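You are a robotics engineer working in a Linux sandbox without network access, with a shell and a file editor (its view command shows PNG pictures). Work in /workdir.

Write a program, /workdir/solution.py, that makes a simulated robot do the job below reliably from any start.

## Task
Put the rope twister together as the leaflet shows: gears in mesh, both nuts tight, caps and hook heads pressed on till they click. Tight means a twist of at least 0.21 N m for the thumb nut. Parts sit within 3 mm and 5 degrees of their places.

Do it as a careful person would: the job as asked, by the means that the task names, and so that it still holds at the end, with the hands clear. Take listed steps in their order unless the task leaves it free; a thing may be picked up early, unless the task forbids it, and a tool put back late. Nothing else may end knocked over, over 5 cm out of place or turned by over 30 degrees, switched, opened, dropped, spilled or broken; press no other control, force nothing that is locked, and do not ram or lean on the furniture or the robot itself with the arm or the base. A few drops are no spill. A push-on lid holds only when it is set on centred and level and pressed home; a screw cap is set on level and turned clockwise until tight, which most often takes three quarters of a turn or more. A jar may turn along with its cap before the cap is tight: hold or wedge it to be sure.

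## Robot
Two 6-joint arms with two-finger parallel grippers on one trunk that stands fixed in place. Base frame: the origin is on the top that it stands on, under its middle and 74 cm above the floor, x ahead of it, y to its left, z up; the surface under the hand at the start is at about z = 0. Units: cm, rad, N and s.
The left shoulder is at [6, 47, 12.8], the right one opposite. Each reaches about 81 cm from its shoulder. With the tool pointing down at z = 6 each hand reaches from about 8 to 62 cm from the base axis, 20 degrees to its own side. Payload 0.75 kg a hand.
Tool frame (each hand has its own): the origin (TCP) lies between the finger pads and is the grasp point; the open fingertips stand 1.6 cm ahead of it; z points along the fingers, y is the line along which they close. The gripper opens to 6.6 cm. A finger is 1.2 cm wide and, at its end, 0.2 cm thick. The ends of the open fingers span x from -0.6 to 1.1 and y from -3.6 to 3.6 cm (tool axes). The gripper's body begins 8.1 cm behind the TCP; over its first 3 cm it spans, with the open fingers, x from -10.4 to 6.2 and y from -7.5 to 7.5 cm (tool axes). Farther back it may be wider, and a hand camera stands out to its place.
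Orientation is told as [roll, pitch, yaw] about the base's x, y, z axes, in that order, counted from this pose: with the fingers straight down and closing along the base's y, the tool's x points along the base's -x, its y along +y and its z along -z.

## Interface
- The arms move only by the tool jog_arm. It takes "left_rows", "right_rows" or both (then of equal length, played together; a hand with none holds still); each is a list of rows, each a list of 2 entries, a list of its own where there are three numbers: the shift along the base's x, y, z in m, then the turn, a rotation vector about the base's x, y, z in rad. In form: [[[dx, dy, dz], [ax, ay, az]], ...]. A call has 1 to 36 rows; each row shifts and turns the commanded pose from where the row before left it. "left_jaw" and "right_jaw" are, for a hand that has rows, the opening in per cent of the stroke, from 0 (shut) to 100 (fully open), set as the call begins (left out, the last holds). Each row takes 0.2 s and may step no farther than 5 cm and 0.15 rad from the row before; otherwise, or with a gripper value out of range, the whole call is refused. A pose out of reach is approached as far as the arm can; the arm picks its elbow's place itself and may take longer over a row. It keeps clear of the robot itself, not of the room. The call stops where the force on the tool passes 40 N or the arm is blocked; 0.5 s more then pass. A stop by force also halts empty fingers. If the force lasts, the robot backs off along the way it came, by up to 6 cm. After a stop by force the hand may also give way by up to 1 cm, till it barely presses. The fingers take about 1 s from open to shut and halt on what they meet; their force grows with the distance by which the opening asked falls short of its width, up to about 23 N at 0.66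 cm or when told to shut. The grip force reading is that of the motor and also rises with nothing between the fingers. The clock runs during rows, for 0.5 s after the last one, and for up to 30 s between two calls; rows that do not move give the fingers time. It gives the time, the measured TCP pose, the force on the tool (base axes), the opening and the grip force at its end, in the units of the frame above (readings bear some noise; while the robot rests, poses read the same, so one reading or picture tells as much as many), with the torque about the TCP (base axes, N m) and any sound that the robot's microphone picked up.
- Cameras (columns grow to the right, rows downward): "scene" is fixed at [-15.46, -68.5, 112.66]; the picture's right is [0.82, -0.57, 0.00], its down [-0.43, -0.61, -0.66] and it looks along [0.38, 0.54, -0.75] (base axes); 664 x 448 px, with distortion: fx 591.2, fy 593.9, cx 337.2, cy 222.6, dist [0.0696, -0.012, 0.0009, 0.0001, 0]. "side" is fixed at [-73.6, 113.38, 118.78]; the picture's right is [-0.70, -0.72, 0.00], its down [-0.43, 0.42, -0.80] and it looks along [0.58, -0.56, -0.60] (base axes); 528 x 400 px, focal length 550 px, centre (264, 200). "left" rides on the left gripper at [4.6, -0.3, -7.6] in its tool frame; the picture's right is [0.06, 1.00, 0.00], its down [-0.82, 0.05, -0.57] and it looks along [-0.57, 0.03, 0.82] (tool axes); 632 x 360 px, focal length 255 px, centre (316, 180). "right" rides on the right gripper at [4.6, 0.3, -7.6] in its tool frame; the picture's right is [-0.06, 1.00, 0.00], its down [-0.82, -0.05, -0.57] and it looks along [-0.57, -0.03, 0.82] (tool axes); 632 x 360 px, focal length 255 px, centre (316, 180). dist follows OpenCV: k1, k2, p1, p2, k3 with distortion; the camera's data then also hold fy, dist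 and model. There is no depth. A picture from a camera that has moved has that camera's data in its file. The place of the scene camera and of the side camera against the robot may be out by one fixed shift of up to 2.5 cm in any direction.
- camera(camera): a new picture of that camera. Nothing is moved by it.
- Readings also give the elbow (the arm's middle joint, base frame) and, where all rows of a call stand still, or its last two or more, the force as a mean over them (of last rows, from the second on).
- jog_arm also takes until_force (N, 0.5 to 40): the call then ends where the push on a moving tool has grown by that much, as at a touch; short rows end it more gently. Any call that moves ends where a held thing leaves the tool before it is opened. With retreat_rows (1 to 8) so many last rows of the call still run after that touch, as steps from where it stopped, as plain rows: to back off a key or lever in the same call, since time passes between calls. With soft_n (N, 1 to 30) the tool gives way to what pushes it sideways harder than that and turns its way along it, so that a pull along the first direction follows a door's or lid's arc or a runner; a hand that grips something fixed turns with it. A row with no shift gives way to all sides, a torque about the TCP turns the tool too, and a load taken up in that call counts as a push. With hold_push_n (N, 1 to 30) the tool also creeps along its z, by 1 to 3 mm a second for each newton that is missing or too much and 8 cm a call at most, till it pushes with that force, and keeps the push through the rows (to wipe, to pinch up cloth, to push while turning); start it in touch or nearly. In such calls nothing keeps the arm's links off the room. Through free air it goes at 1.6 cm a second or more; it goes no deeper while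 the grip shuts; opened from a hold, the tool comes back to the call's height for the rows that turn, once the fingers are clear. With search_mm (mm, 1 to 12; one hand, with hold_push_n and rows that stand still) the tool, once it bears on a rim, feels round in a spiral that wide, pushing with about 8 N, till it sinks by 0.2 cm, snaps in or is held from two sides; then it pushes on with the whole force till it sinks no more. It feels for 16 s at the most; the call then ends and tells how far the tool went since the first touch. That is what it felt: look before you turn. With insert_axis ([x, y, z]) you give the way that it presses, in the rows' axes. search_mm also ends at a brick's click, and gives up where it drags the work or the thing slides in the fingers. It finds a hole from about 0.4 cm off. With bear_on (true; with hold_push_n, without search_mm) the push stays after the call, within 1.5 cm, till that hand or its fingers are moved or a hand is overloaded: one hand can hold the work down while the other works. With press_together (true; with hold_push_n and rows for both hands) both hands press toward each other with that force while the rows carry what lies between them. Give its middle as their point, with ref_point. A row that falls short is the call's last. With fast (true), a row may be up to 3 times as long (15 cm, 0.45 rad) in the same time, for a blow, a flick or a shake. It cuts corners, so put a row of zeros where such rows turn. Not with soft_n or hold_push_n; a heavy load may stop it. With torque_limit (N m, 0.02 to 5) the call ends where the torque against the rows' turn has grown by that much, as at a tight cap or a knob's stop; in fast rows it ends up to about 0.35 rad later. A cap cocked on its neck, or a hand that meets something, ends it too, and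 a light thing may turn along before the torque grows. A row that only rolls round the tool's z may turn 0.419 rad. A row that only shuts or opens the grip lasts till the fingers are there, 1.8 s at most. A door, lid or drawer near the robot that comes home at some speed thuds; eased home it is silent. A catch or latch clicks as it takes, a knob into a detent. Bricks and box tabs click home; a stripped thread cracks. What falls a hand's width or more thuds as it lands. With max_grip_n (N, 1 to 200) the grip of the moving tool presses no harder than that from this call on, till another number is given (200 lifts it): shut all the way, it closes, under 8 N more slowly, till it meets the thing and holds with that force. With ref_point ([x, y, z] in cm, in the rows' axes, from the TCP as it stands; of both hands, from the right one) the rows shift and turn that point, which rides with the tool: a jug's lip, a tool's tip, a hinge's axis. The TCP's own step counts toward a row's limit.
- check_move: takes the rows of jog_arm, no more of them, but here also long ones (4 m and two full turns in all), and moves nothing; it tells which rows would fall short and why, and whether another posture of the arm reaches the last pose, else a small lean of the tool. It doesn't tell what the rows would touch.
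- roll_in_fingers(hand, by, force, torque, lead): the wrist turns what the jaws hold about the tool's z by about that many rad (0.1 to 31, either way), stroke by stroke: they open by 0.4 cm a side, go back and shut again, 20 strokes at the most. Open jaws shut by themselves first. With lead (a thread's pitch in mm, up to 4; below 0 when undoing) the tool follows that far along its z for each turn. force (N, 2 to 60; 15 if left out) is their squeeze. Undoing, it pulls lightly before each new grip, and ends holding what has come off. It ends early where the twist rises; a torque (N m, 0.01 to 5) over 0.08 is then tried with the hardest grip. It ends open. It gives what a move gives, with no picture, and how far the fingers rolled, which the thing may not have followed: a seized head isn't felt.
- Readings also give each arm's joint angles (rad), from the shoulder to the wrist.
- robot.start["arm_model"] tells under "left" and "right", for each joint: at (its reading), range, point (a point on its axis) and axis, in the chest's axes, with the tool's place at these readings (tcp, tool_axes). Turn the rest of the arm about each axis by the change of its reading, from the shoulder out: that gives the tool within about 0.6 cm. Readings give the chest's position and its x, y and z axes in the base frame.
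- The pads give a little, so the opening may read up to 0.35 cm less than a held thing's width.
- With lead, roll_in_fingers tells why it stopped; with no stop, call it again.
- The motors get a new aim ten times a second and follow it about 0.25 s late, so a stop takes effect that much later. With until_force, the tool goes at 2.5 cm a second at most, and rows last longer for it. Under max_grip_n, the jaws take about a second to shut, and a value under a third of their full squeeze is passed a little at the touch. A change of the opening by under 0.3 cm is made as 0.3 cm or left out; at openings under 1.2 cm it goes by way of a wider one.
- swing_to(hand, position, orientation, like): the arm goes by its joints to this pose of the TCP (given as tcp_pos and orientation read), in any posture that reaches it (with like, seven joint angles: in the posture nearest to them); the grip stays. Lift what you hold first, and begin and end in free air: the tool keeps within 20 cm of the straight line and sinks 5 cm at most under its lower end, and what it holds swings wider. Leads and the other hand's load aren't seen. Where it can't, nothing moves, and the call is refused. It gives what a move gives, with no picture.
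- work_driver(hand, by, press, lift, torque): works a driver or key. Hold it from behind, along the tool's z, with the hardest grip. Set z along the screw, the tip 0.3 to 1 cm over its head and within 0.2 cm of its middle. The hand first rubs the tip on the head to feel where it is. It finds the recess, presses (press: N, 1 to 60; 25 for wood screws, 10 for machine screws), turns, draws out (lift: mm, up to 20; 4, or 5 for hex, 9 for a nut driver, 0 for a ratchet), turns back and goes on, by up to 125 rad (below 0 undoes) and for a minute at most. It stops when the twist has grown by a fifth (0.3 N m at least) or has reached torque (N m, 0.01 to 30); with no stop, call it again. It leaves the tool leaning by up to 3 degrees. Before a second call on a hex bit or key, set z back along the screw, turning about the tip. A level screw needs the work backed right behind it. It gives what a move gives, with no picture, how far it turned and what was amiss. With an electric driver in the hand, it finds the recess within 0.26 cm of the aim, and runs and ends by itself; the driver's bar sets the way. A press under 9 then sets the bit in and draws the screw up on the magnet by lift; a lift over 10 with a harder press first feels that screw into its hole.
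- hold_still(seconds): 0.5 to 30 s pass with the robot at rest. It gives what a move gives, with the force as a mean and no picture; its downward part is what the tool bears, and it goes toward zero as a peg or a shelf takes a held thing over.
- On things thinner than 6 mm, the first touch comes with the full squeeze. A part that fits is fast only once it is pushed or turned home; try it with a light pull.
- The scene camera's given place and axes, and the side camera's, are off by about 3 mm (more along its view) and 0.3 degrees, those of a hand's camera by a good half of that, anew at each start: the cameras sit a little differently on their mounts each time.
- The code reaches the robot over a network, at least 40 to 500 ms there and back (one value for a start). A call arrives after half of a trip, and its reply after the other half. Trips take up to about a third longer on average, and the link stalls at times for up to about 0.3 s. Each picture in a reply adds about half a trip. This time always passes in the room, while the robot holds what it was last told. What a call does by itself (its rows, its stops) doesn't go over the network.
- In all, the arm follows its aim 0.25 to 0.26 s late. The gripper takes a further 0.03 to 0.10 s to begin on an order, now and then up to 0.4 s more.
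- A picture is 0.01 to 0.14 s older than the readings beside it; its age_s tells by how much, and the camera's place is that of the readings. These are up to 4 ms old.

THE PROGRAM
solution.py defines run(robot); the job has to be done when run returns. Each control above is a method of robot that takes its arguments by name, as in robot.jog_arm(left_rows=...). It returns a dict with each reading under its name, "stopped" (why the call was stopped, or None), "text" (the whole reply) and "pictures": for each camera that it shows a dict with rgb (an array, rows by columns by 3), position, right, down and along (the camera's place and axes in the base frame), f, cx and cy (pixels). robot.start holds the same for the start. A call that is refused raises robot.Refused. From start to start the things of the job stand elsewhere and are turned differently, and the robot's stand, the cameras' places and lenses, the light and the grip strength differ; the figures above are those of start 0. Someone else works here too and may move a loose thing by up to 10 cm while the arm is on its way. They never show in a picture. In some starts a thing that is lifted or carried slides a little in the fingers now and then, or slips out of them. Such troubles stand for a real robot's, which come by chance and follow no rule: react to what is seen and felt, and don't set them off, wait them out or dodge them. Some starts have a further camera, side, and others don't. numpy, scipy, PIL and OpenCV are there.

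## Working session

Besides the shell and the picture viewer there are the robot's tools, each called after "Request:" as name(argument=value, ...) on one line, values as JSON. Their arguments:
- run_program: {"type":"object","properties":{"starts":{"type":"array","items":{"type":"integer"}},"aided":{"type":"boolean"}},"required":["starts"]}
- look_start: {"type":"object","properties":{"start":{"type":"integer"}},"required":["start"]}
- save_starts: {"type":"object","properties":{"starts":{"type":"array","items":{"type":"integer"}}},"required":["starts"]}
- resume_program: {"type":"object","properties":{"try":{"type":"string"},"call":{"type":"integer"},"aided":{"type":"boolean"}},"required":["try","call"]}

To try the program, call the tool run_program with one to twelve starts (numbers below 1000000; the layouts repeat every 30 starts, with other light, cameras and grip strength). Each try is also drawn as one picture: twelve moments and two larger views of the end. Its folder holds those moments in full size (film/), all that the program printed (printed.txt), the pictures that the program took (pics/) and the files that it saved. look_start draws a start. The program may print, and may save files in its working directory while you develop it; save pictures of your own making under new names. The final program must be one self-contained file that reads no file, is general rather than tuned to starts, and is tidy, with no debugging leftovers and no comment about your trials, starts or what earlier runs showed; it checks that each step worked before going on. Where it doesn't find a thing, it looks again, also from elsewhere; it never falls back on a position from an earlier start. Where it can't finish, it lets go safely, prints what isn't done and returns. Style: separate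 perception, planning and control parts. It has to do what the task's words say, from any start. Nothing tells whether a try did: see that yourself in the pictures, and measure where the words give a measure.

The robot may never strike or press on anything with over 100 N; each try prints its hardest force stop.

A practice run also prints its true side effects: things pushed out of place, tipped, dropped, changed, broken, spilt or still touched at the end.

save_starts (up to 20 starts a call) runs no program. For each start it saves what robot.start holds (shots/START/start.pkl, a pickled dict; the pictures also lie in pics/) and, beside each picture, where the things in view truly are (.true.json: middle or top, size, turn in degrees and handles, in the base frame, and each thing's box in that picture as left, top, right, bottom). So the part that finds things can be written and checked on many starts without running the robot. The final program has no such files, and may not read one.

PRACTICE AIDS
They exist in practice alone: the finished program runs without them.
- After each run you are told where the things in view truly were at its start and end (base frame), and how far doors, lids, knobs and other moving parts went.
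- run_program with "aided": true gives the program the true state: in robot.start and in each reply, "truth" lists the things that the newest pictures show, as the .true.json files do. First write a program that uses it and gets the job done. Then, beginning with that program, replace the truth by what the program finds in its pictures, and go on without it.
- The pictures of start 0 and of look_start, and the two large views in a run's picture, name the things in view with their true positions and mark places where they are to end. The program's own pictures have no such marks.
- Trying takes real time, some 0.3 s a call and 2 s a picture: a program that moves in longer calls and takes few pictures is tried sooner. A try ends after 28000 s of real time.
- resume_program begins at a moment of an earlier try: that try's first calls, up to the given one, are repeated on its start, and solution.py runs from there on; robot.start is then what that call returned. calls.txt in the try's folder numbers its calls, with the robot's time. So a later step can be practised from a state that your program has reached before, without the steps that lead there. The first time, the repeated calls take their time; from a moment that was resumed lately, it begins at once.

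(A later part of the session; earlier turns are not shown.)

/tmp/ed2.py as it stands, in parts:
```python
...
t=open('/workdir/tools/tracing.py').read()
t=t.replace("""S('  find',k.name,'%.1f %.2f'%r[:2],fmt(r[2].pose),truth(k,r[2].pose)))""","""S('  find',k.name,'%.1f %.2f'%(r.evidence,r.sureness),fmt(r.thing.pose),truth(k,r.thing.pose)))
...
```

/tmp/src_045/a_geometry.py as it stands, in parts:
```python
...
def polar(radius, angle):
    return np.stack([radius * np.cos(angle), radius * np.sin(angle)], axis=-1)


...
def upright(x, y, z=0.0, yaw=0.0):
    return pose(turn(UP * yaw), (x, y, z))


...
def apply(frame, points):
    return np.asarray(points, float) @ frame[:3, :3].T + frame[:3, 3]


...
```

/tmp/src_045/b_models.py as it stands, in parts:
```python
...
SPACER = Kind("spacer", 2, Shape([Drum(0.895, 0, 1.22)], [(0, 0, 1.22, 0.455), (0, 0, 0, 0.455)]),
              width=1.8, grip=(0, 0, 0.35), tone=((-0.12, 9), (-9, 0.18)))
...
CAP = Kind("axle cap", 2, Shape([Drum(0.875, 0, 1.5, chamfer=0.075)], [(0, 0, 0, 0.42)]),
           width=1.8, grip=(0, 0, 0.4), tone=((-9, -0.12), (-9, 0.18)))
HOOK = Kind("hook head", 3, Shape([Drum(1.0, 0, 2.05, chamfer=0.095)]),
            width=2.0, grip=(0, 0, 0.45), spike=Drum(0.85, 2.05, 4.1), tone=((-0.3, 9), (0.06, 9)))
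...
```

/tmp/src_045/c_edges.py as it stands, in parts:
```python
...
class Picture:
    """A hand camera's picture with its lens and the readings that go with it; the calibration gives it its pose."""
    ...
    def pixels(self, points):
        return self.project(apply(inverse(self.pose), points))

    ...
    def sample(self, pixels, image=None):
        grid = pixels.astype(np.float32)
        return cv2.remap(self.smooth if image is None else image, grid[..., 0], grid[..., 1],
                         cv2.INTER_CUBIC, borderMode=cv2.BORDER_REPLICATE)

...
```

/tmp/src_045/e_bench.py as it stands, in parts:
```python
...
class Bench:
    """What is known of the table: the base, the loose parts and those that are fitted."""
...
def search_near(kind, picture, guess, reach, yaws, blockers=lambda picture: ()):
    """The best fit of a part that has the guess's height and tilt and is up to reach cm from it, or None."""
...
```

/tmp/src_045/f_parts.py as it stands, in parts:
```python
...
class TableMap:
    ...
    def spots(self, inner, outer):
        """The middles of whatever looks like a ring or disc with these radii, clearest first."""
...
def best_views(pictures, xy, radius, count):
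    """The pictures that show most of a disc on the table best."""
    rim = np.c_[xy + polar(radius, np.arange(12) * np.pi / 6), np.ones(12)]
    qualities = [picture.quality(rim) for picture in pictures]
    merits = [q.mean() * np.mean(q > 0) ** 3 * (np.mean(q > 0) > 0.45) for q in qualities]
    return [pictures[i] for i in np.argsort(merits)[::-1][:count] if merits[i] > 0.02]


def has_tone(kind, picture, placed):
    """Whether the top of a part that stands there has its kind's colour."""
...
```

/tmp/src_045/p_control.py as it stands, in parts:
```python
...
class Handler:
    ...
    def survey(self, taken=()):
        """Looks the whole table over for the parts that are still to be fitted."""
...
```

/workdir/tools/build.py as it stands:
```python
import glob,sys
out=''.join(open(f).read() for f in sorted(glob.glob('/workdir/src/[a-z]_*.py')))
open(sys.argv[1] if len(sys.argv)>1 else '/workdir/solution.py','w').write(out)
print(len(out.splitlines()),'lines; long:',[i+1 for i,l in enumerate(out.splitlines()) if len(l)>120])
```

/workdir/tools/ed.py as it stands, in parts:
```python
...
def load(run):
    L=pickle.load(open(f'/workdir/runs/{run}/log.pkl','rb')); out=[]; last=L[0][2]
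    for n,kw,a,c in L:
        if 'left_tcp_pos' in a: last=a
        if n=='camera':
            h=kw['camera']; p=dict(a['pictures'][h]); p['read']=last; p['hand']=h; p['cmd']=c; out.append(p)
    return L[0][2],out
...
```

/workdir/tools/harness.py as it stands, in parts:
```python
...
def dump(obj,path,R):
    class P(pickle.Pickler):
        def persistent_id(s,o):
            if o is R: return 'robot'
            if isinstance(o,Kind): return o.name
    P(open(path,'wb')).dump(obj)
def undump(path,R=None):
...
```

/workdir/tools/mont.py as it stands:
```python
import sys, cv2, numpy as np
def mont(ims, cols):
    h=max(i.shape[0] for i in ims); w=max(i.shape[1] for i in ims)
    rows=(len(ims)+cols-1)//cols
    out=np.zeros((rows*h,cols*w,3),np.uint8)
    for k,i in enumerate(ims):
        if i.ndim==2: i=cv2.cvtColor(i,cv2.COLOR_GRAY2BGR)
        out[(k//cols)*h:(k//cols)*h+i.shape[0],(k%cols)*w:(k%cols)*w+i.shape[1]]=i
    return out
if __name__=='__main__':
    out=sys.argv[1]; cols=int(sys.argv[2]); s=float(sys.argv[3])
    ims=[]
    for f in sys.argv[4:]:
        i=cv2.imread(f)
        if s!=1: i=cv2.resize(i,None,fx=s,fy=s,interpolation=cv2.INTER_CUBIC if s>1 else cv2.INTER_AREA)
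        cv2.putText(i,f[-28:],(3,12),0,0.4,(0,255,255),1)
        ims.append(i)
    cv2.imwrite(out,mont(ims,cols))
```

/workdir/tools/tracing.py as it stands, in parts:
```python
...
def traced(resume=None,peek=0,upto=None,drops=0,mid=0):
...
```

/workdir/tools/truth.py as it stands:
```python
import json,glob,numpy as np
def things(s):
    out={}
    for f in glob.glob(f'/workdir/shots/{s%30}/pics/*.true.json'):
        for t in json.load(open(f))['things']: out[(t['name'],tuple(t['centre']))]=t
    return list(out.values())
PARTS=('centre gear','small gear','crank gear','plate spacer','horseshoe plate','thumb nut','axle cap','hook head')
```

```bash
cd /workdir; cat tools/tracing.py; cat tools/core.py; cat tools/regr.py; cat tools/data.py 2>/dev/null | head -40; ls tools
```

```text
from harness import *
import functools
TN={'spacer':'plate spacer'}
def fmt(T): return '[%.2f %.2f %.2f] yaw %.0f tilt %.1f'%(*T[:3,3],np.degrees(yaw_of(T)),np.degrees(tilt_of(T)))
def mm(e): return '(%s|%s)'%(' '.join('%.1f'%(10*v) for v in e[:3]),' '.join('%.0f'%(1e3*v) for v in e[3:]))
def route_note(S,arm,route,room):
    J=[arm.joints]+[arm.calibration.solve(t) for t in route]
    if any(j is None for j in J): return S('  route unreachable')
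    P=hand_points(round(arm.opening,1)); c=[min(room.at(apply(arm.calibration.tool(a+k*(b-a)),P)).min() for k in np.linspace(0,1,10)) for a,b in zip(J,J[1:])]
    if min(c)<0.3: S('  route clearance',np.round(c,1))
def instrument(R):
    def truth(kind,T):
        c=[t for t in (R.truth or []) if t['name']==TN.get(kind.name,kind.name)]
        if not c: return ''
        t=min(c,key=lambda t:norm(np.array(t['centre'][:2])-T[:2,3])); return 'TRUE %s yaw %s tilt %s'%(t['centre'],t.get('yaw'),t.get('tilt'))
    def wrap_(owner,name,after=None,before=None):
        f=owner[name] if isinstance(owner,dict) else getattr(owner,name)
        @functools.wraps(f)
        def g(*a,**k):
            b=before(*a,**k) if before else None
            r=f(*a,**k)
            if after: after(r,b,*a,**k)
            return r
        if isinstance(owner,dict): owner[name]=g
        else: setattr(owner,name,g)
    G=vars(core); S=R.say; R.events=[]; R.sup=R.sup2=R.peek=0
    def ev(tag,**k): R.events.append(dict(tag=tag,n=R.n,truth=R.truth,**k))
    def tinit(s,*a): Exception.__init__(s,*a); S('!! TROUBLE',*a)
    Trouble.__init__=tinit
    wrap_(G,'search_near',after=lambda r,b,*a,**k:setattr(R,'sup',r[0].support if r else 0))
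    wrap_(G,'find_again',before=lambda t,*a:t.pose,after=lambda r,b,t,p,*a:(S('  again',r,'%.2f'%R.sup,fmt(t.pose),mm(difference(t.pose,b)),truth(t.kind,t.pose)),ev('again',kind=t.kind.name,pose=t.pose,ok=r)))
    wrap_(G,'pinched',after=lambda r,b,t,tool,p:(S('  pinched',mm(difference(r,t.pose))),ev('pinched',kind=t.kind.name,pose=r,before=t.pose,tool=tool)))
    wrap_(Load,'__init__',after=lambda r,b,s,*a:S('  load %.0f'%s.amount,s.pose[:3,3].round(2),'bias',mm(difference(s.look,s.pose))))
    wrap_(Load,'fit',after=lambda r,b,s,*a:setattr(R,'sup',r[0]))
    wrap_(Load,'follow',before=lambda s,p:s.pose,after=lambda r,b,s,p:(S('  follow',r,'%.2f'%(R.sup/s.amount),mm(difference(s.pose,b)),fmt(p.pose@inverse(s.mount)@s.pose),truth(s.kind,p.pose@inverse(s.mount)@s.pose)),ev('follow',kind=s.kind.name,pose=p.pose@inverse(s.mount)@s.pose,ok=r)))
    wrap_(Bench,'sight_base',before=lambda s,c,p,*a:p.pose,after=lambda r,b,s,c,p,*a:r and S('  sight',p.hand[0],mm(difference(p.pose,b))))
    wrap_(Bench,'take_stock',after=lambda r,b,s,*a:S('STOCK missing',{k.name:n for k,n in s.missing().items() if n},'leaflet',s.leaflet is not None and s.leaflet[:2,3],' '.join('%s%s'%(t.kind.name[:2],t.xy.round().astype(int)) for t in s.loose)))
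    wrap_(Handler,'pick',before=lambda s,g:S('PICK',g.thing.kind.name,g.arm.hand,fmt(g.thing.pose),'lean %.2f wt %.2f op %.1f cost %.1f'%(tilt_of(-g.hold),tilt_of(-g.tool),g.opening-g.thing.kind.width,g.cost),'' if g.spot is None else 'spot '+fmt(g.spot)))
    wrap_(Handler,'set_down',before=lambda s,a,spot:S('SETDOWN',fmt(spot)))
    wrap_(Assembler,'line_up',after=lambda r,b,s,seat,t,f:S('  lined',f,mm(difference(s.fitter.held,raised(r,seat.entry-seat.home+.5)))) or setattr(R,'target',r))
    wrap_(Assembler,'lower',after=lambda r,b,s,seat:S('LOWER',seat.kind.name,r,'h %.2f'%(s.height()-seat.rest),mm(difference(s.fitter.held,R.target))))
    wrap_(Assembler,'press',after=lambda r,b,s:S('PRESS',r,s.fitter.reply['left_force']))
    wrap_(G,'loop_yaw',after=lambda r,b,p,h:S('  wire %.0f'%np.degrees(r),truth(HOOK,h)))
    def rolled(r,b,s,*a,**k):
        S('  roll J6 %.2f twist %.2f op %.2f'%(s.joints[5],s.twist,s.opening),'lag %.0f'%(1e3*(s.command[5]-s.joints[5])))
        if getattr(R,'peek',0) and (r or abs(a[1])<.1): R.camera(camera='scene'); S('    ',truth(NUT,s.tool))
    wrap_(Arm,'roll',after=rolled)
    wrap_(Assembler,'tighten',after=lambda r,b,s:S('TIGHTEN',r))
    wrap_(G,'fit_pose',after=lambda r,b,*a,**k:setattr(R,'sup2',max(getattr(R,'sup2',0),r[0].support)))
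    wrap_(G,'fit_pose',after=lambda r,b,k,pics,g,spread,*a,**kw:len(pics)>1 and spread[3]<.1 and S('  down',k.name,'%.2f'%r[0].support))
    wrap_(G,'find_on_pin',before=lambda *a:setattr(R,'sup2',0))
    wrap_(Arm,'run_in',after=lambda r,b,s,g:S('   miss',mm(difference(s.tool,g)),'%.2f'%s.calibration.stretch(g)))
    wrap_(Arm,'descend',after=lambda r,b,s,g:S('   descended',mm(difference(s.tool,g)),'%.2f'%s.calibration.stretch(g)))
    wrap_(Assembler,'inspect',after=lambda r,b,s,seat:(S('INSPECT',seat.kind.name,'none' if r[0] is None else 'h %.2f tilt %.1f'%(r[0][2,3]-BASE_TOP-seat.home,np.degrees(tilt_of(r[0]))),'%.2f'%R.sup2,truth(seat.kind,seat_pose(seat,s.bench))),ev('inspect',kind=seat.kind.name,pose=r[0],base=s.bench.base,seat=SEATS.index(seat))))
    wrap_(StraySearch,'find',after=lambda r,b,s,k,*a:S('  find',k.name,'%.1f %.2f'%(r.evidence,r.sureness),fmt(r.thing.pose),truth(k,r.thing.pose)))
    wrap_(Handler,'confirm',before=lambda s,t:S('CONFIRM',t.kind.name,t.xy.round(1)))
    wrap_(G,'plan_route',after=lambda r,b,arm,goal,room:route_note(S,arm,r,room))
    wrap_(Handler,'examine',before=lambda s,xy,host=None:s.bench.missing() and S('EXAMINE',xy.round(1),host and host.kind.name))
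    wrap_(Handler,'search',before=lambda s:(checkpoint(s,R,'search'),S('SEARCH')),after=lambda r,b,s:S('SEARCHED missing',[k.name for k in s.bench.missing()],'strays',[(t.kind.name,fmt(t.pose)) for t in s.bench.loose if not t.stands],'outdated',s.outdated))
    wrap_(Bench,'strange_spots',after=lambda r,b,s:S('  strange',' '.join('%s%s'%(xy.round().astype(int),'*'*int(s.backdrop[TableMap.cells(xy)])) for xy in r[:8])))
    wrap_(G,'shows_on_pin',after=lambda r,b,k,*a:S('  on pin',k.name,r))
    wrap_(Assembler,'fill',after=lambda r,b,s,seat:checkpoint(s,R,'filled %d %s'%(len(s.bench.fitted),seat.kind.name)))
    wrap_(Assembler,'prepare',after=lambda r,b,s:checkpoint(s,R,'prepared'))
def sabotage(R,count):
    start=int(os.getcwd().split('start')[-1]); rng=np.random.default_rng(start); S=R.say
    plan={SEATS[i]:rng.choice(['over','over','tipped','carry']) for i in rng.choice(len(core.SEATS),count,replace=False)}
    S('SABOTAGE',[(SEATS.index(k),str(v)) for k,v in plan.items()]); aim=Assembler.aim
    def aim2(a,seat,former=None):
        target=aim(a,seat,former); how=former is None and plan.pop(seat,None); arm=a.fitter
        if how=='over':
            goal=upright(*polar(rng.uniform(.2,2.5),rng.uniform(0,7)),seat.entry-seat.home+rng.uniform(1,3.6))@target@inverse(arm.load.pose)
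            a.move(arm,raised(goal,1)); arm.run_in(goal); arm.grip(arm.opening+.5)
        elif how:
            arm.rise(rng.uniform(2,4)); d=polar(10,bearing(arm.tool[:2,3],(24,24))+rng.normal(0,.5))
            with suppress(Trouble):
                if how=='tipped': arm.travel([arm.tool@nudge(np.r_[0,0,0,0,rng.choice([-.6,.6]),0])])
            arm.play(arm.paced([arm.solve(pulled_in(arm,upright(*d,3)@arm.tool))],4.0),arm.opening+.5)
        if how:
            arm.rise(3); arm.grip(0); R.camera(camera='scene'); S('DROP',how,seat.kind.name,[(t['centre'],t.get('tilt')) for t in R.truth or [] if t['name']==TN.get(seat.kind.name,seat.kind.name)])
        return target
    Assembler.aim=aim2
def traced(resume=None,peek=0,upto=None,drops=0,mid=0):
    def go(robot):
        def main(R):
            instrument(R); R.peek=peek
            if upto: core.SEATS=SEATS[:upto]
            if drops: sabotage(R,drops)
            if mid: midroute(R,mid)
            if resume:
                a=undump('/workdir/runs/%s/ck/%d.pkl'%resume,R)
                Assembler.__init__=lambda s,robot:s.__dict__.update(a.__dict__)
                Assembler.prepare=lambda s:None
            try: core.run(R)
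            finally: pickle.dump(R.events,open('events.pkl','wb'))
        guarded(main,robot,resume[1] if resume else 0)
    return go
def midroute(R,count,pool=19):
    """Opens the fingers somewhere on the way in `count` of the loaded travels."""
    start=int(os.getcwd().split('start')[-1]); rng=np.random.default_rng(start); S=R.say
    chosen=set(rng.choice(pool,count,replace=False).tolist()); S('SABOTAGE travels',sorted(chosen)); travel=Arm.travel; n=[0]
    def travel2(arm,goals,pace=4.0,opening=None):
        if arm.load: n[0]+=1
        if not arm.load or n[0]-1 not in chosen: return travel(arm,goals,pace,opening)
        path=arm.paced([arm.solve(g) for g in goals],pace); k=max(1,int(rng.uniform(.15,1.0)*(len(path)-2)))
        arm.play(path[:k]); arm.play(path[k:k+2],arm.opening+.6); kind=arm.load.kind
        arm.rise(1.5); arm.grip(0); R.camera(camera='scene')
        S('DROP',arm.hand,'%d/%d'%(k,len(path)),kind.name,[(t['centre'],t.get('tilt')) for t in R.truth or [] if t['name']==TN.get(kind.name,kind.name)])
        raise Trouble('dropped')
    Arm.travel=travel2
import os; os.environ["OPENBLAS_NUM_THREADS"]="1"
import glob,pickle,sys
import numpy as np
np.set_printoptions(precision=3,suppress=True,linewidth=200)
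for _f in sorted(glob.glob('/workdir/src/[a-z]_*.py')): exec(compile(open(_f).read(),_f,'exec'),globals())
from mont import mont
from ed import load,draw
"""Offline planning of a whole assembly from 'prepared' checkpoints."""
import sys; sys.path.insert(0,'/workdir/tools')
from harness import *
import multiprocessing as mp
def prepared():
    out={}
    for f in sorted(glob.glob('/workdir/runs/0[23]*_start*/log.txt')):
        d=f[:-8]; s=int(d.split('start')[1])%30
        m=re.search(r'== checkpoint (\d+) prepared',open(f).read())
        if m and int(d.split('/')[-1][:3])>=24: out[s]='%s/ck/%s.pkl'%(d,m[1])
    return out
def one(item):
    s,f=item; a=undump(f); b=a.bench; t0=time.time()
    out='%d lf%.0f,%.0f views %d %d:'%(s,*b.leaflet[:2,3],*[len(survey_poses(x,b,Room(b),1)) for x in (a.fitter,a.helper)])
    for seat in SEATS:
        out+=' '
        for _ in range(3):
            g=plan_next(seat,a.fitter,a.helper,b,[])
            if g is None: out+='NONE(%s)'%seat.kind.name; break
            b.loose.remove(g.thing)
            if g.cost>(0.9 if g.spot is None else 3) or g.opening-g.width<1: out+='%s%.1f%s'%(seat.kind.name[:2],g.cost,'n'*(g.opening-g.width<1))
            if g.spot is None:
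                T=plan_seating(seat,g.hold,a.fitter,b,Room(b)); b.fitted.append(Thing(seat.kind,T)); out+='.'; break
            out+=g.arm.hand[0]; b.loose.append(Thing(seat.kind,g.spot))
    return out.replace(' .','.')+' (%.0fs)'%(time.time()-t0)
if __name__=='__main__':
    P=prepared()
    for o in mp.Pool(2).imap(one,[(s,P[s]) for s in ([int(x) for x in sys.argv[1:]] or sorted(P))]): print(o,flush=True)
from harness import *
from truth import things,PARTS
TK={'centre gear':CENTRE_GEAR,'small gear':SMALL_GEAR,'crank gear':CRANK_GEAR,'plate spacer':SPACER,'horseshoe plate':HORSESHOE,'thumb nut':NUT,'axle cap':CAP,'hook head':HOOK}
STARTS=(1,2,3,5,11,14,17,26,28)
def survey(s):
    run=f'021_start{s}'; r=recorded(run); P=[picture(run,r[k]) for k in sorted(r)]
    L,Q,B=undump(f'/workdir/runs/{run}/ck/75.pkl'); P=[p for p in P if p.opening>6]
    for A in (L,Q): A.calibration.foot=upright(*A.chain.shoulder[:2])
    for p in P: (L if p.hand=='left' else Q).calibration.locate(p)
    return P,L,Q,B
def origin(t):
    a=np.radians(t['yaw']); off={'crank gear':-.35,'horseshoe plate':-.95}.get(t['name'],0)
    return upright(*(np.array(t['centre'][:2])+polar(off,a)),0,a)
__pycache__
astray.py
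ba_plate.py
before.py
build.py
busy.py
calib.py
core.py
cover.py
data.py
dbg.py
det0.py
det1.py
det2.py
det3.py
dev.py
drops.py
ed.py
ev.py
exp.py
fingers.py
foll.py
harness.py
ident.py
ident2.py
ident3.py
kin.py
last.sh
mont.py
nuts.py
plan0.py
prof.py
rec.sh
refit.py
regr.py
resc.py
scenes.py
shapefit.py
st.sh
sub.py
tracing.py
truth.py
v.py
vp.py
wire1.py
wirefit.py
```

```bash
cd /workdir; cat src/c_edges.py; grep -n "tone" src/*.py; grep -n "^HOOK\|^NUT\|^CAP\|^SPACER\|^SMALL\|^CENTRE\|^CRANK\|^HORSE" -A2 src/b_models.py | head -60
```

```text
# ======================================================================================
# Perception: pictures and edge fitting
# ======================================================================================

NOMINAL_MOUNT = {"left": nudge([4.66, -0.275, -7.593, -0.4901, -0.4619, 1.4597]),
                 "right": nudge([4.645, 0.28, -7.62, -0.4687, -0.4981, 1.5744])}
FINGER_EDGES = np.array([[[0.60, -0.007, 1.625], [-0.05, -0.007, 1.625]],
                         [[-0.24, 0.012, 1.445], [-2.18, 0.555, -3.887]],
                         [[0.824, 0.243, 1.543], [1.424, 1.543, -1.436]]])
FINGER_HULLS = (np.array([[1.0, 0, 1.63], [-0.17, 0, 1.63], [-2.9, 0.76, -5.9], [-2.9, 9, -5.9], [1.85, 2.45, -3.5]]),
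                np.array([[2.93, 0.6, -4.69], [2.93, 9, -4.69], [-2.9, 9, -5.9], [-2.9, 0.76, -5.9]]))
PIXEL_NOISE = 0.45


def on_fingers(points, opening):
    """Points of one shut finger, placed on both fingers at an opening."""
    return [(points + [0, opening / 2, 0]) * [1, side, 1] for side in (-1, 1)]


class Picture:
    """A hand camera's picture with its lens and the readings that go with it; the calibration gives it its pose."""

    def __init__(self, data, opening, joints):
        self.rgb, self.opening, self.joints, self.pose = data["rgb"], opening, joints, None
        self.given_lens = self.lens = np.array([data["f"], data["cx"] - 0.5, data["cy"] - 0.5, 0.0])
        self.open = np.ones(self.rgb.shape[:2], bool)

    @property
    @lru_cache(maxsize=4)
    def smooth(self):
        return cv2.GaussianBlur(self.rgb.astype(np.float32), (0, 0), 0.6)

    def project(self, points, lens=None):
        """The pixels of points given in the camera's frame."""
        focal, cx, cy, bend = self.lens if lens is None else lens
        flat = points[:, :2] / np.maximum(points[:, 2:], 0.3)
        spread = np.minimum(np.sum(flat * flat, axis=1, keepdims=True), 3)
        return focal * flat * (1 + bend * spread) + (cx, cy)

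    def pixels(self, points):
        return self.project(apply(inverse(self.pose), points))

    def on_level(self, pixels, height):
        """Where the rays through the pixels meet a level plane."""
        flat = (np.asarray(pixels, float) - self.lens[1:3]) / self.lens[0]
        flat = flat / (1 + self.lens[3] * np.sum(flat * flat, axis=1, keepdims=True))
        rays = np.c_[flat, np.ones(len(flat))] @ self.pose[:3, :3].T
        return self.pose[:3, 3] + rays * (height - self.pose[2, 3]) / np.minimum(rays[:, 2:], -1e-3)

    def cover_fingers(self, mount):
        mask = np.zeros(self.open.shape, np.uint8)
        for hull in FINGER_HULLS:
            for points in on_fingers(hull, self.opening):
                cv2.fillPoly(mask, [np.rint(self.project(apply(inverse(mount), points))).astype(np.int32)], 1)
        self.open = cv2.dilate(mask, cv2.getStructuringElement(cv2.MORPH_ELLIPSE, (7, 7))) == 0

    def shows(self, pixels, border=3):
        rows, columns = self.open.shape
        inside = np.all((pixels >= border) & (pixels <= (columns - 1 - border, rows - 1 - border)), axis=1)
        index = np.rint(np.clip(pixels, 0, (columns - 1, rows - 1))).astype(int)
        return inside & self.open[index[:, 1], index[:, 0]]

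    def quality(self, points):
        """How well the picture shows each point: 1 from near and steeply above, 0 if not at all."""
        seen_from, ray = apply(inverse(self.pose), points), self.pose[:3, 3] - points
        distance = np.linalg.norm(ray, axis=1)
        shown = self.shows(self.project(seen_from)) & (seen_from[:, 2] > 3)
        return shown * np.clip((ray[:, 2] / distance - 0.5) / 0.3, 0, 1) * np.minimum(25 / distance, 1) ** 3

    def sample(self, pixels, image=None):
        grid = pixels.astype(np.float32)
        return cv2.remap(self.smooth if image is None else image, grid[..., 0], grid[..., 1],
                         cv2.INTER_CUBIC, borderMode=cv2.BORDER_REPLICATE)

    def edge_maps(self, corner, size):
        """For each of eight directions, how much each pixel of a window looks like an edge across it."""
        def window(image):
            shift = np.array([[1, 0, -corner[0]], [0, 1, -corner[1]]], float)
            return cv2.warpAffine(image, shift, [int(n) for n in size], flags=cv2.INTER_NEAREST)
        shown = cv2.erode(window(self.open.astype(np.uint8)), np.ones((3, 3), np.uint8))
        dx, dy = (cv2.Sobel(window(self.smooth), cv2.CV_32F, *order, scale=1 / 8) for order in ((1, 0), (0, 1)))
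        xx, xy, yy = (np.einsum("ijk,ijk->ij", a, b) for a, b in ((dx, dx), (dx, dy), (dy, dy)))
        slopes = [np.sqrt(np.maximum(c * c * xx + 2 * c * s * xy + s * s * yy, 0))
                  for c, s in polar(1.0, np.arange(8) * np.pi / 8).tolist()]
        maps = [np.maximum(slopes[k] - slopes[k - 4] - 1.5, 0) for k in range(8)]
        return np.stack([m / (m + 8) * shown for m in maps])

    def find_edges(self, pixels, normals, reach):
        """The offset and the strength of the most likely colour edge along each normal."""
        steps = np.arange(-reach - 1, reach + 1.01, 0.5)
        line = pixels[:, None] + steps[:, None] * normals[:, None]
        along = np.c_[-normals[:, 1], normals[:, 0]][:, None]
        profile = sum(self.sample(line + k * along) for k in (-0.8, 0, 0.8)) / 3
        slope = np.linalg.norm(profile[:, 2:] - profile[:, :-2], axis=2)
        before, here, after = slope[:, :-2], slope[:, 1:-1], slope[:, 2:]
        merit = np.where((here >= before) & (here > after), here * np.exp(-0.75 * (steps[2:-2] / reach) ** 2), 0)
        best = np.arange(len(pixels)), merit.argmax(axis=1)
        bend = np.minimum(before[best] - 2 * here[best] + after[best], -1e-6)
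        offset = steps[2:-2][best[1]] + 0.5 * np.clip(0.5 * (before[best] - after[best]) / bend, -0.5, 0.5)
        return offset, np.where(merit[best] > 0, here[best], 0)


@dataclass
class Matches:
    """Model edge points and the picture's edges that were found near them."""
    points: np.ndarray
    pixels: np.ndarray
    normals: np.ndarray
    weights: np.ndarray
    feature: np.ndarray
    expected: np.ndarray

    def misfit(self, picture, to_camera, lens=None):
        return np.sum((picture.project(apply(to_camera, self.points), lens) - self.pixels) * self.normals, axis=1)


def visible_edges(picture, shape, to_camera, blockers=()):
    """Points, pixels, normals, feature numbers and scale (pixels per cm) of a shape's edges in view.

    Blockers are pairs of a shape and its pose in the camera's frame."""
    points, tangents, feature = shape.edges(inverse(to_camera)[:3, 3])
    seen_from = apply(to_camera, points)
    pixels = picture.project(seen_from)
    keep = picture.shows(pixels) & (seen_from[:, 2] > 2)
    for other, placed in blockers:
        local = inverse(placed)
        keep[keep] = ~other.hides(apply(local, seen_from[keep]), local[:3, 3], 0.09)
    points, pixels = points[keep], pixels[keep]
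    run = (picture.project(apply(to_camera, points + 0.01 * tangents[keep])) - pixels) / 0.01
    return points, pixels, unit(np.c_[run[:, 1], -run[:, 0]]), feature[keep], np.linalg.norm(run, axis=1)


def match(picture, shape, to_camera, reach, blockers=()):
    points, pixels, normals, feature, scale = visible_edges(picture, shape, to_camera, blockers)
    expected = np.minimum(scale / 14, 1)
    if not len(points):
        return Matches(points, pixels, normals, expected, feature, expected)
    offset, strength = picture.find_edges(pixels, normals, reach)
    weights = expected * np.clip((strength - 3) / 9, 0, 1)
    return Matches(points, pixels + offset[:, None] * normals, normals, weights, feature, expected)


def direction_of(normals):
    return np.rint(np.arctan2(normals[:, 1], normals[:, 0]) / (np.pi / 8)).astype(int) % 8


def spread_out(maps, slack):
    return np.array([cv2.blur(cv2.dilate(m, np.ones((2 * slack + 1,) * 2, np.uint8)), (3, 3)) for m in maps])


def sweep(picture, shape, poses, reach, slack=1, blockers=()):
    """Slides each trial pose (in the camera's frame) over the picture by up to reach pixels.

    Returns the scores and the slid poses, best first. Slack is the misfit in pixels that goes unpunished."""
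    views = [(to_camera, *visible_edges(picture, shape, to_camera, blockers)) for to_camera in poses]
    views = [view for view in views if len(view[1]) >= 8]
    if not views:
        return []
    cells = np.rint(np.vstack([view[2] for view in views])).astype(int)
    corner = cells.min(axis=0) - reach - slack - 2
    maps = spread_out(picture.edge_maps(corner, cells.max(axis=0) + reach + slack + 3 - corner), slack)
    shifts = grid(*[np.arange(-(reach // slack), reach // slack + 1) * slack] * 2)
    trials = []
    for to_camera, points, pixels, normals, _, scale in views:
        weights = np.minimum(scale / 14, 1)
        cell = np.rint(pixels).astype(int) - corner
        index = np.ravel_multi_index((direction_of(normals), cell[:, 1], cell[:, 0]), maps.shape)
        scores = maps.ravel()[index + (shifts @ (1, maps.shape[2]))[:, None]] @ weights / (weights.sum() + 5)
        middle = apply(to_camera, points).mean(axis=0)
        aim = middle / middle[2] + np.r_[shifts[scores.argmax()] / picture.lens[0], 0]
        trials.append((float(scores.max()), pose(turn(np.cross(unit(middle), unit(aim))), np.zeros(3)) @ to_camera))
    return sorted(trials, key=lambda trial: -trial[0])


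@dataclass
class Fit:
    """The outcome of an edge fit; support is the share of the expected edges that were found."""
    x: np.ndarray
    information: np.ndarray
    support: float
    amount: float
    matches: list


def fit_edges(views, start, spread, reaches, centre=None):
    """Finds the parameters that lay shapes over their pictures.

    A view is (picture, shape, placing, blockers); placing maps the parameters to the shape's
    pose in the camera's frame. The parameters are drawn to the centre (zero) within their spread."""
    x = np.array(start, float)
    centre = np.zeros(len(x)) if centre is None else centre
    prior = np.diag(np.asarray(spread, float) ** -2)
    for reach in reaches:
        found = [match(picture, shape, placing(x), reach, blockers) for picture, shape, placing, blockers in views]
        weights = np.concatenate([m.weights for m in found])

        def misfit(values):
            return np.concatenate([m.misfit(view[0], view[2](values)) for m, view in zip(found, views)])
        errors, slopes = jacobian(misfit, x)
        step, scale = np.zeros(len(x)), max(reach / 4, PIXEL_NOISE)
        for widening in (3, 1.5, 1, 1, 1):
            trust = weights / (1 + ((errors + slopes @ step) / (scale * widening)) ** 2) / scale ** 2
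            information = slopes.T @ (slopes * trust[:, None])
            step = -np.linalg.solve(information + prior, slopes.T @ (trust * errors) + prior @ (x - centre))
        x = x + step
    amount = float(np.sum(weights * (np.abs(errors + slopes @ step) < 1)))
    return Fit(x, information, amount / max(sum(m.expected.sum() for m in found), 1e-6), amount, found)


class Fingers:
    """The straight edges of both fingers at an opening, as a shape for the edge fit."""

    def __init__(self, opening):
        share = [np.linspace(0, 1, count)[:, None] for count in (8, 36, 24)]
        points = np.vstack([a + s * (b - a) for (a, b), s in zip(FINGER_EDGES, share)])
        tangents = np.vstack([np.tile(unit(b - a), (len(s), 1)) for (a, b), s in zip(FINGER_EDGES, share)])
        self.points = np.vstack(on_fingers(points, opening))
        self.tangents = np.vstack(on_fingers(tangents, 0))

    def edges(self, eye):
        return self.points, self.tangents, np.zeros(len(self.points), int)
src/b_models.py:192:    and yellower than the table by amounts within the two ranges of its tone."""
src/b_models.py:201:    tone: tuple = ((-9, 9), (-9, 9))
src/b_models.py:243:              width=1.8, grip=(0, 0, 0.35), tone=((-0.12, 9), (-9, 0.18)))
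src/b_models.py:252:           width=1.8, grip=(0, 0, 0.4), tone=((-9, -0.12), (-9, 0.18)))
src/b_models.py:254:            width=2.0, grip=(0, 0, 0.45), spike=Drum(0.85, 2.05, 4.1), tone=((-0.3, 9), (0.06, 9)))
src/f_parts.py:94:def has_tone(kind, picture, placed):
src/f_parts.py:101:    return all(low < value < high for value, (low, high) in zip((change.mean(), change[0] - change[2]), kind.tone))
src/f_parts.py:110:        return found[0].support - 0.25 * (not has_tone(kind, picture, found[1])), found[1]
155:CRANK_AXLE = np.array([6.8, 0.0])
156-SHORT_PINS = polar(PIN_CIRCLE, np.radians([60, 180, 300]))
157-STUDS = polar(PIN_CIRCLE, np.radians([120, 240]))
--
230:CENTRE_GEAR = Kind("centre gear", 1, Shape(
231-    [Prism(toothed(18, 3.92, 0.305), 0.03, 1.18), Drum(1.185, 1.18, 3.4, chamfer=0.09)],
232-    [(0, 0, 3.4, 0.41), (0, 0, 0.03, 0.41)]),
--
234:SMALL_GEAR = Kind("small gear", 3, Shape(
235-    [Prism(toothed(8, 1.94, 0.225), 0.03, 1.18, spacing=0.1), Drum(0.6, 1.18, 4.03, chamfer=0.15)]),
236-    width=1.2, grip=(0, 0, 1.7), period=2 * np.pi / 8, teeth=8)
237:CRANK_GEAR = Kind("crank gear", 1, Shape(
238-    [Prism(toothed(16, 3.54, 0.3), 0.04, 1.19), Drum(1.18, 1.19, 3.42, chamfer=0.09),
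239-     Prism([[0.85, -0.78], [4.2, -0.78], [4.2, 0.78], [0.85, 0.78]], 2.53, 3.31),
--
242:SPACER = Kind("spacer", 2, Shape([Drum(0.895, 0, 1.22)], [(0, 0, 1.22, 0.455), (0, 0, 0, 0.455)]),
243-              width=1.8, grip=(0, 0, 0.35), tone=((-0.12, 9), (-9, 0.18)))
244:HORSESHOE = Kind("horseshoe plate", 1, Shape(
245-    [Prism(ring_sector(3.71, 6.73, 2.375), 0, 1.03, spacing=0.25)],
246-    [(*polar(PIN_CIRCLE, k * np.pi / 3), 1.03, 0.45 if k % 2 else 0.65) for k in range(-2, 3)]),
--
248:NUT = Kind("thumb nut", 2, Shape(
249-    [Prism(lobed(5, 1.282, 0.137), 0.43, 1.77, spacing=0.12), Drum(0.9, 0, 0.43, rims=(True, False))],
250-    [(0, 0, 1.77, 0.42), (0, 0, 0, 0.42)]), width=2.85, grip=(0, 0, 0.45), period=2 * np.pi / 5)
251:CAP = Kind("axle cap", 2, Shape([Drum(0.875, 0, 1.5, chamfer=0.075)], [(0, 0, 0, 0.42)]),
252-           width=1.8, grip=(0, 0, 0.4), tone=((-9, -0.12), (-9, 0.18)))
253:HOOK = Kind("hook head", 3, Shape([Drum(1.0, 0, 2.05, chamfer=0.095)]),
254-            width=2.0, grip=(0, 0, 0.45), spike=Drum(0.85, 2.05, 4.1), tone=((-0.3, 9), (0.06, 9)))
255-KINDS = (CENTRE_GEAR, SMALL_GEAR, CRANK_GEAR, SPACER, HORSESHOE, NUT, CAP, HOOK)
```

```bash
cd /workdir; cat tools/harness.py
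cat > solution.py <<'EOF'
import sys; sys.path.insert(0,'/workdir/tools')
from tracing import traced
import core, pickle
_ts=core.Bench.take_stock
def ts(s,pictures,feet):
    pickle.dump([{k:v for k,v in vars(p).items()} for p in pictures],open('survey.pkl','wb'))
    return _ts(s,pictures,feet)
core.Bench.take_stock=ts
run=traced(upto=1)
EOF
```

```text
import core, pickle, io, os, time, traceback, re, glob, json
from core import *
class Logged:
    def __init__(s,robot,first=0):
        s.r=robot; s.start=robot.start; s.Refused=robot.Refused; s.n=first; s.f=open('log.txt','w',buffering=1); s.truth=robot.start.get('truth'); s.t0=time.time(); s.pics=[]; s.moves=[]
    def say(s,*a): print(*a,file=s.f)
    def __getattr__(s,name):
        fn=getattr(s.r,name)
        def call(**kw):
            s.n+=1
            try: a=fn(**kw)
            except s.Refused as e: s.say('#',s.n,name,'REFUSED',e); raise
            if a.get('truth'): s.truth=a['truth']
            s.last=a
            if name=='camera': return a
            s.moves.append((s.n,name,kw,{k:v for k,v in a.items() if k not in('pictures','text')}))
            h=kw.get('hand') or ('left' if 'left_rows' in kw else 'right' if 'right_rows' in kw else 'left')
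            o={k:(round(v,2) if isinstance(v,float) else v) for k,v in kw.items() if not k.endswith('rows') and k!='hand'}
            extra=' | '.join(l for l in a['text'].split('\n') if l.strip() and not re.match(r'(left_|right_|t:|chest)',l) and 'joints allow' not in l)
            if name=='check_move': s.say('#',s.n,'check',extra[:300]); return a
            rows=kw.get(h+'_rows',[])
            s.say('#',s.n,'t%.0f'%a['t'],name[:4],h[0],len(rows),np.round(100*np.sum([r[0] for r in rows],0),2) if rows else '',o or '','->',a[h+'_tcp_pos'],'F',a[h+'_force'],'op',a[h+'_opening'],a['stopped'] or '',extra[:400])
            return a
        return call
NAMED={k.name:k for k in KINDS}
def dump(obj,path,R):
    class P(pickle.Pickler):
        def persistent_id(s,o):
            if o is R: return 'robot'
            if isinstance(o,Kind): return o.name
    P(open(path,'wb')).dump(obj)
def undump(path,R=None):
    class U(pickle.Unpickler):
        def persistent_load(s,p): return R if p=='robot' else NAMED[p]
    a=U(open(path,'rb')).load(); b=a.bench
    if b.ground.shape!=TableMap.SIZE and b.leaflet is not None:
        pad=lambda m:np.pad(m,((0,TableMap.SIZE[0]-m.shape[0]),(0,0)))
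        b.fixtures=fixture_heights([x.calibration.footing() for x in (a.fitter,a.helper)],b.leaflet); b.ground=np.maximum(pad(b.ground),b.fixtures); b.bare=pad(b.bare)&(b.ground==0)
        b.backdrop=pad(b.backdrop) if getattr(b,'backdrop',None) is not None else None
    return a
def checkpoint(obj,R,tag=''):
    os.makedirs('ck',exist_ok=True); dump(obj,'ck/%d.pkl'%R.n,R); R.say('== checkpoint',R.n,tag,'real %.0f cpu %.0f'%(time.time()-R.t0,time.process_time()))
def record_pictures(R):
    look=Arm.look; loc=Calibration.locate
    def look2(s):
        p=look(s); p.n=R.n; p.hand=s.hand; R.pics.append(dict(n=R.n,hand=s.hand,opening=p.opening,joints=p.joints,pose=p.pose,lens=p.lens,mount=s.calibration.mount())); p.rec=R.pics[-1]; return p
    def loc2(s,p):
        loc(s,p)
        if hasattr(p,'rec'): p.rec.update(pose=p.pose,lens=p.lens,mount=s.mount())
    Arm.look=look2; Calibration.locate=loc2
def guarded(fn,robot,first=0):
    cv2.setNumThreads(1)
    R=Logged(robot,first); record_pictures(R)
    try: fn(R)
    except Exception: R.say(traceback.format_exc()); print(traceback.format_exc()[-300:])
    finally: pickle.dump(R.pics,open('pics.pkl','wb')); pickle.dump(R.moves,open('moves.pkl','wb')); R.say('real %.0f cpu %.0f'%(time.time()-R.t0,time.process_time()))
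def recorded(run):
    out={}
    L=pickle.load(open(f'/workdir/runs/{run}/pics.pkl','rb'))
    F=sorted([f for f in glob.glob(f'/workdir/runs/{run}/pics/*.png') if 'left' in f or 'right' in f],key=lambda f:int(f.split('/')[-1].split('_')[0]))
    for r,f in zip(L,F[len(F)-len(L):]): r['file']=f; out[r['n']]=r
    return out
def picture(run,r):
    if isinstance(r,int): r=recorded(run)[r]
    f=r['file']
    p=Picture(dict(rgb=cv2.imread(f)[...,::-1].copy(),f=255.,cx=316,cy=180,right=[1,0,0],down=[0,1,0],along=[0,0,1],position=[0,0,0]),r['opening'],r['joints'])
    p.pose,p.lens,p.joints,p.n,p.hand,p.mount=r['pose'],r['lens'],r['joints'],r['n'],r['hand'],r['mount']; p.cover_fingers(r['mount']); return p
def dots(im,p,S,T,col=(255,0,0),blockers=(),s=1):
    for u in visible_edges(p,S,inverse(p.pose)@T,blockers)[1]: cv2.circle(im,tuple(np.rint(((u+.5)*s-.5)*16).astype(int)),10,col,-1,cv2.LINE_AA,4)
def snap(p,items,name,s=2):
    im=cv2.resize(np.ascontiguousarray(p.rgb[...,::-1]),None,fx=s,fy=s,interpolation=cv2.INTER_CUBIC)
    for (S,T),c in zip(items,[(255,0,0),(0,0,255),(0,255,0),(255,0,255)]*9): dots(im,p,S,T,c,s=s)
    cv2.imwrite(name,im)
```

Request:
run_program(starts=[325])

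```text
start 325: the program ran to its end; ended at 191 s after 111 calls; force stops 0; side effects: none; picture: runs/048_start325/film.png
truly, at the start (base frame, cm): centre gear middle [20.5, 21.6, 1.7], turned -77.0 degrees; crank gear middle [18.1, 5.4, 3.2], turned -48.0 degrees; horseshoe plate middle [41.7, 33.9, 0.5], turned -82.0 degrees; small gear middle [23.1, -7.8, 2.0], turned -24.0 degrees; small gear middle [55.7, -15.5, 2.0], turned -121.0 degrees; small gear middle [37.1, -15.2, 2.0], turned -1.0 degrees; plate spacer middle [37.4, 44.0, 0.7], turned -84.0 degrees; plate spacer middle [20.3, 32.0, 0.7], turned -145.0 degrees; hook head middle [27.5, 37.0, 2.1], turned -92.0 degrees; hook head middle [29.7, 30.8, 2.1], turned 41.0 degrees; hook head middle [29.9, 42.6, 2.1], turned 130.0 degrees; thumb nut middle [27.6, -13.8, 0.9], turned 27.0 degrees; axle cap middle [31.5, -7.2, 0.8], turned -45.0 degrees; thumb nut middle [46.7, 7.0, 0.9], turned -15.0 degrees; axle cap middle [46.3, 0.5, 0.8], turned -125.0 degrees; dowel blank middle [47.0, -52.7, 2.8], turned -90.0 degrees
truly, at the end (base frame, cm): centre gear middle [34.5, 14.7, 3.5], turned -80.0 degrees; crank gear middle [18.1, 5.4, 3.2], turned -48.0 degrees; horseshoe plate middle [41.7, 33.9, 0.5], turned -82.0 degrees; small gear middle [23.1, -7.8, 2.0], turned -24.0 degrees; small gear middle [55.7, -15.5, 2.0], turned -121.0 degrees; small gear middle [37.1, -15.2, 2.0], turned -1.0 degrees; plate spacer middle [37.4, 44.0, 0.7], turned -84.0 degrees; plate spacer middle [20.3, 32.0, 0.7], turned -145.0 degrees; hook head middle [27.5, 37.0, 2.1], turned -92.0 degrees; hook head middle [29.7, 30.8, 2.1], turned 41.0 degrees; hook head middle [29.9, 42.6, 2.1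], turned 130.0 degrees; thumb nut middle [27.6, -13.8, 0.9], turned 27.0 degrees; axle cap middle [31.5, -7.2, 0.8], turned -45.0 degrees; thumb nut middle [46.7, 7.0, 0.9], turned -15.0 degrees; axle cap middle [46.3, 0.5, 0.8], turned -125.0 degrees; guide bridge middle [31.5, -30.8, 1.1], turned -90.0 degrees
```

```bash
cd /workdir; cp fallback_045.py.txt solution.py; grep -n "STOCK\|checkpoint" runs/048_start325/log.txt; cat > /tmp/s1.py <<'EOF'
import sys; sys.path.insert(0,'/workdir/tools')
from harness import *
run='048_start325'
P=[]
for d in pickle.load(open(f'runs/{run}/survey.pkl','rb')):
    p=Picture.__new__(Picture); p.__dict__.update(d); P.append(p)
ck=sorted(glob.glob(f'runs/{run}/ck/*.pkl'),key=lambda f:int(f.split('/')[-1][:-4]))[0]
a=undump(ck); b=a.bench; t=b.table
print([(x.kind.name,x.xy.round(1)) for x in b.loose])
sp=t.spots(0,1); print(sp.round(1)[:30])
im=(t.odd*255).astype(np.uint8)[::-1,::-1]; im=cv2.resize(im,None,fx=2.2,fy=2.2)
T=[]
for xy in ([27.5,37],[29.7,30.8],[29.9,42.6],[37.4,44],[20.3,32]):
    xy=np.array(xy); V=best_views(P,xy,1.6,3); print(xy,[v.n for v in V])
    for v in V:
        o=[]
        for k in (SPACER,CAP,HOOK):
            f=search_near(k,v,upright(*xy),1.4,[0.],b.blockers)
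            o.append('%s %.2f %s'%(k.name,f[0].support,has_tone(k,v,f[1])))
        u=v.pixels([[*xy,1]])[0]; c=cv2.resize(cv2.getRectSubPix(v.rgb[...,::-1].copy(),(70,70),tuple(u)),None,fx=3,fy=3,interpolation=cv2.INTER_CUBIC); T.append(c)
        angles=np.arange(16)*np.pi/8
        top,tab=(np.median(v.sample(v.pixels(apply(upright(*xy),np.c_[polar(r,angles),np.full(16,z)]))[None])[0],axis=0) for r,z in ((.72,2.05),(2.2,0)))
        print('  ',v.n,o,top.round(),tab.round())
    while len(T)%3: T.append(T[0]*0)
g=np.hstack([np.vstack(T[i:i+3]) for i in range(0,len(T),3)])
cv2.imwrite('/tmp/v.png',g); cv2.imwrite('/tmp/v2.png',im)
EOF
python3 /tmp/s1.py
```

```text
74:STOCK missing {'hook head': 1} leaflet [52.25 13.25] ce[21 22] sm[24 -8] sm[ 57 -15] sm[ 38 -15] cr[18  6] sp[38 44] sp[21 32] ho[42 33] th[47  7] th[ 28 -14] ax[47  1] ax[32 -7] ho[30 43] ho[30 31]
75:== checkpoint 82 prepared real 103 cpu 26
118:== checkpoint 106 filled 1 centre gear real 138 cpu 29
[('centre gear', array([21. , 21.8])), ('small gear', array([23.6, -7.5])), ('small gear', array([ 56.5, -15.2])), ('small gear', array([ 37.8, -15. ])), ('crank gear', array([18.2,  5.7])), ('spacer', array([37.8, 44.4])), ('spacer', array([20.7, 32.3])), ('horseshoe plate', array([42.4, 33.5])), ('thumb nut', array([47.3,  7.2])), ('thumb nut', array([ 28.2, -13.5])), ('axle cap', array([47.1,  0.8])), ('axle cap', array([32., -7.])), ('hook head', array([30.2, 42.9])), ('hook head', array([30.1, 31.1]))]
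[[ 37.8  44.5]
 [ 20.2  32.2]
 [ 47.    0.8]
 [ 32.2  -7. ]
 [ 29.   43.2]
 [ 27.   37.5]
 [ 47.5   7.2]
 [ 29.2  31.2]
 [ 28.5 -13.5]
 [ 45.2  58. ]
 [ 23.8  -7.5]
 [ 16.8  51. ]
 [  5.  -35.2]
 [ 18.5  59. ]
 [ 46.8  30.8]
 [ 53.5 -32.5]
 [ 38.2  29.2]
 [  7.8 -35. ]
 [ 37.8 -15. ]
 [ 55.5 -15.5]
 [ 10.5  50.5]
 [ 16.   43.2]
 [ 60.8  57.5]
 [ 53.2  -7.2]
 [ -5.5 -16.8]
 [ 33.  -34.8]
 [ 26.8  58.2]
 [ 38.5  58.2]
 [ 43.5 -27. ]
 [ -0.5  -4.5]]
[27.5 37. ] [78, 72, 80]
   78 ['spacer 0.46 True', 'axle cap 0.49 False', 'hook head 0.76 False'] [253. 247. 232.] [254. 250. 243.]
   72 ['spacer 0.52 False', 'axle cap 0.51 False', 'hook head 0.74 False'] [250. 228. 189.] [254. 253. 244.]
   80 ['spacer 0.49 True', 'axle cap 0.51 False', 'hook head 0.85 False'] [223. 190. 139.] [234. 227. 221.]
[29.7 30.8] [16, 12, 78]
   16 ['spacer 0.34 True', 'axle cap 0.46 False', 'hook head 0.68 False'] [253. 231. 160.] [254. 252. 243.]
   12 ['spacer 0.53 False', 'axle cap 0.52 False', 'hook head 0.89 True'] [233. 205. 156.] [228. 221. 212.]
   78 ['spacer 0.45 True', 'axle cap 0.53 False', 'hook head 0.76 True'] [242. 229. 189.] [253. 246. 240.]
[29.9 42.6] [78, 74, 76]
   78 ['spacer 0.46 True', 'axle cap 0.52 False', 'hook head 1.00 True'] [243. 227. 204.] [247. 238. 229.]
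   74 ['spacer 0.57 True', 'axle cap 0.75 False', 'hook head 0.83 True'] [254. 247. 226.] [254. 248. 239.]
   76 ['spacer 0.61 False', 'axle cap 0.63 False', 'hook head 0.83 True'] [250. 224. 184.] [250. 242. 233.]
[37.4 44. ] [78, 74, 76]
   78 ['spacer 0.86 True', 'axle cap 0.59 False', 'hook head 0.64 False'] [129. 122. 113.] [129. 126. 121.]
   74 ['spacer 0.94 True', 'axle cap 0.58 False', 'hook head 0.66 False'] [150. 146. 143.] [160. 155. 152.]
   76 ['spacer 0.88 True', 'axle cap 0.70 False', 'hook head 0.72 False'] [148. 144. 141.] [155. 151. 147.]
[20.3 32. ] [72, 80, 74]
   72 ['spacer 0.96 True', 'axle cap 0.81 True', 'hook head 0.62 False'] [197. 187. 175.] [252. 246. 240.]
   80 ['spacer 0.84 True', 'axle cap 0.86 False', 'hook head 0.53 False'] [173. 167. 159.] [235. 229. 224.]
   74 ['spacer 0.76 True', 'axle cap 0.52 False', 'hook head 0.56 False'] [254. 254. 252.] [255. 254. 252.]
```

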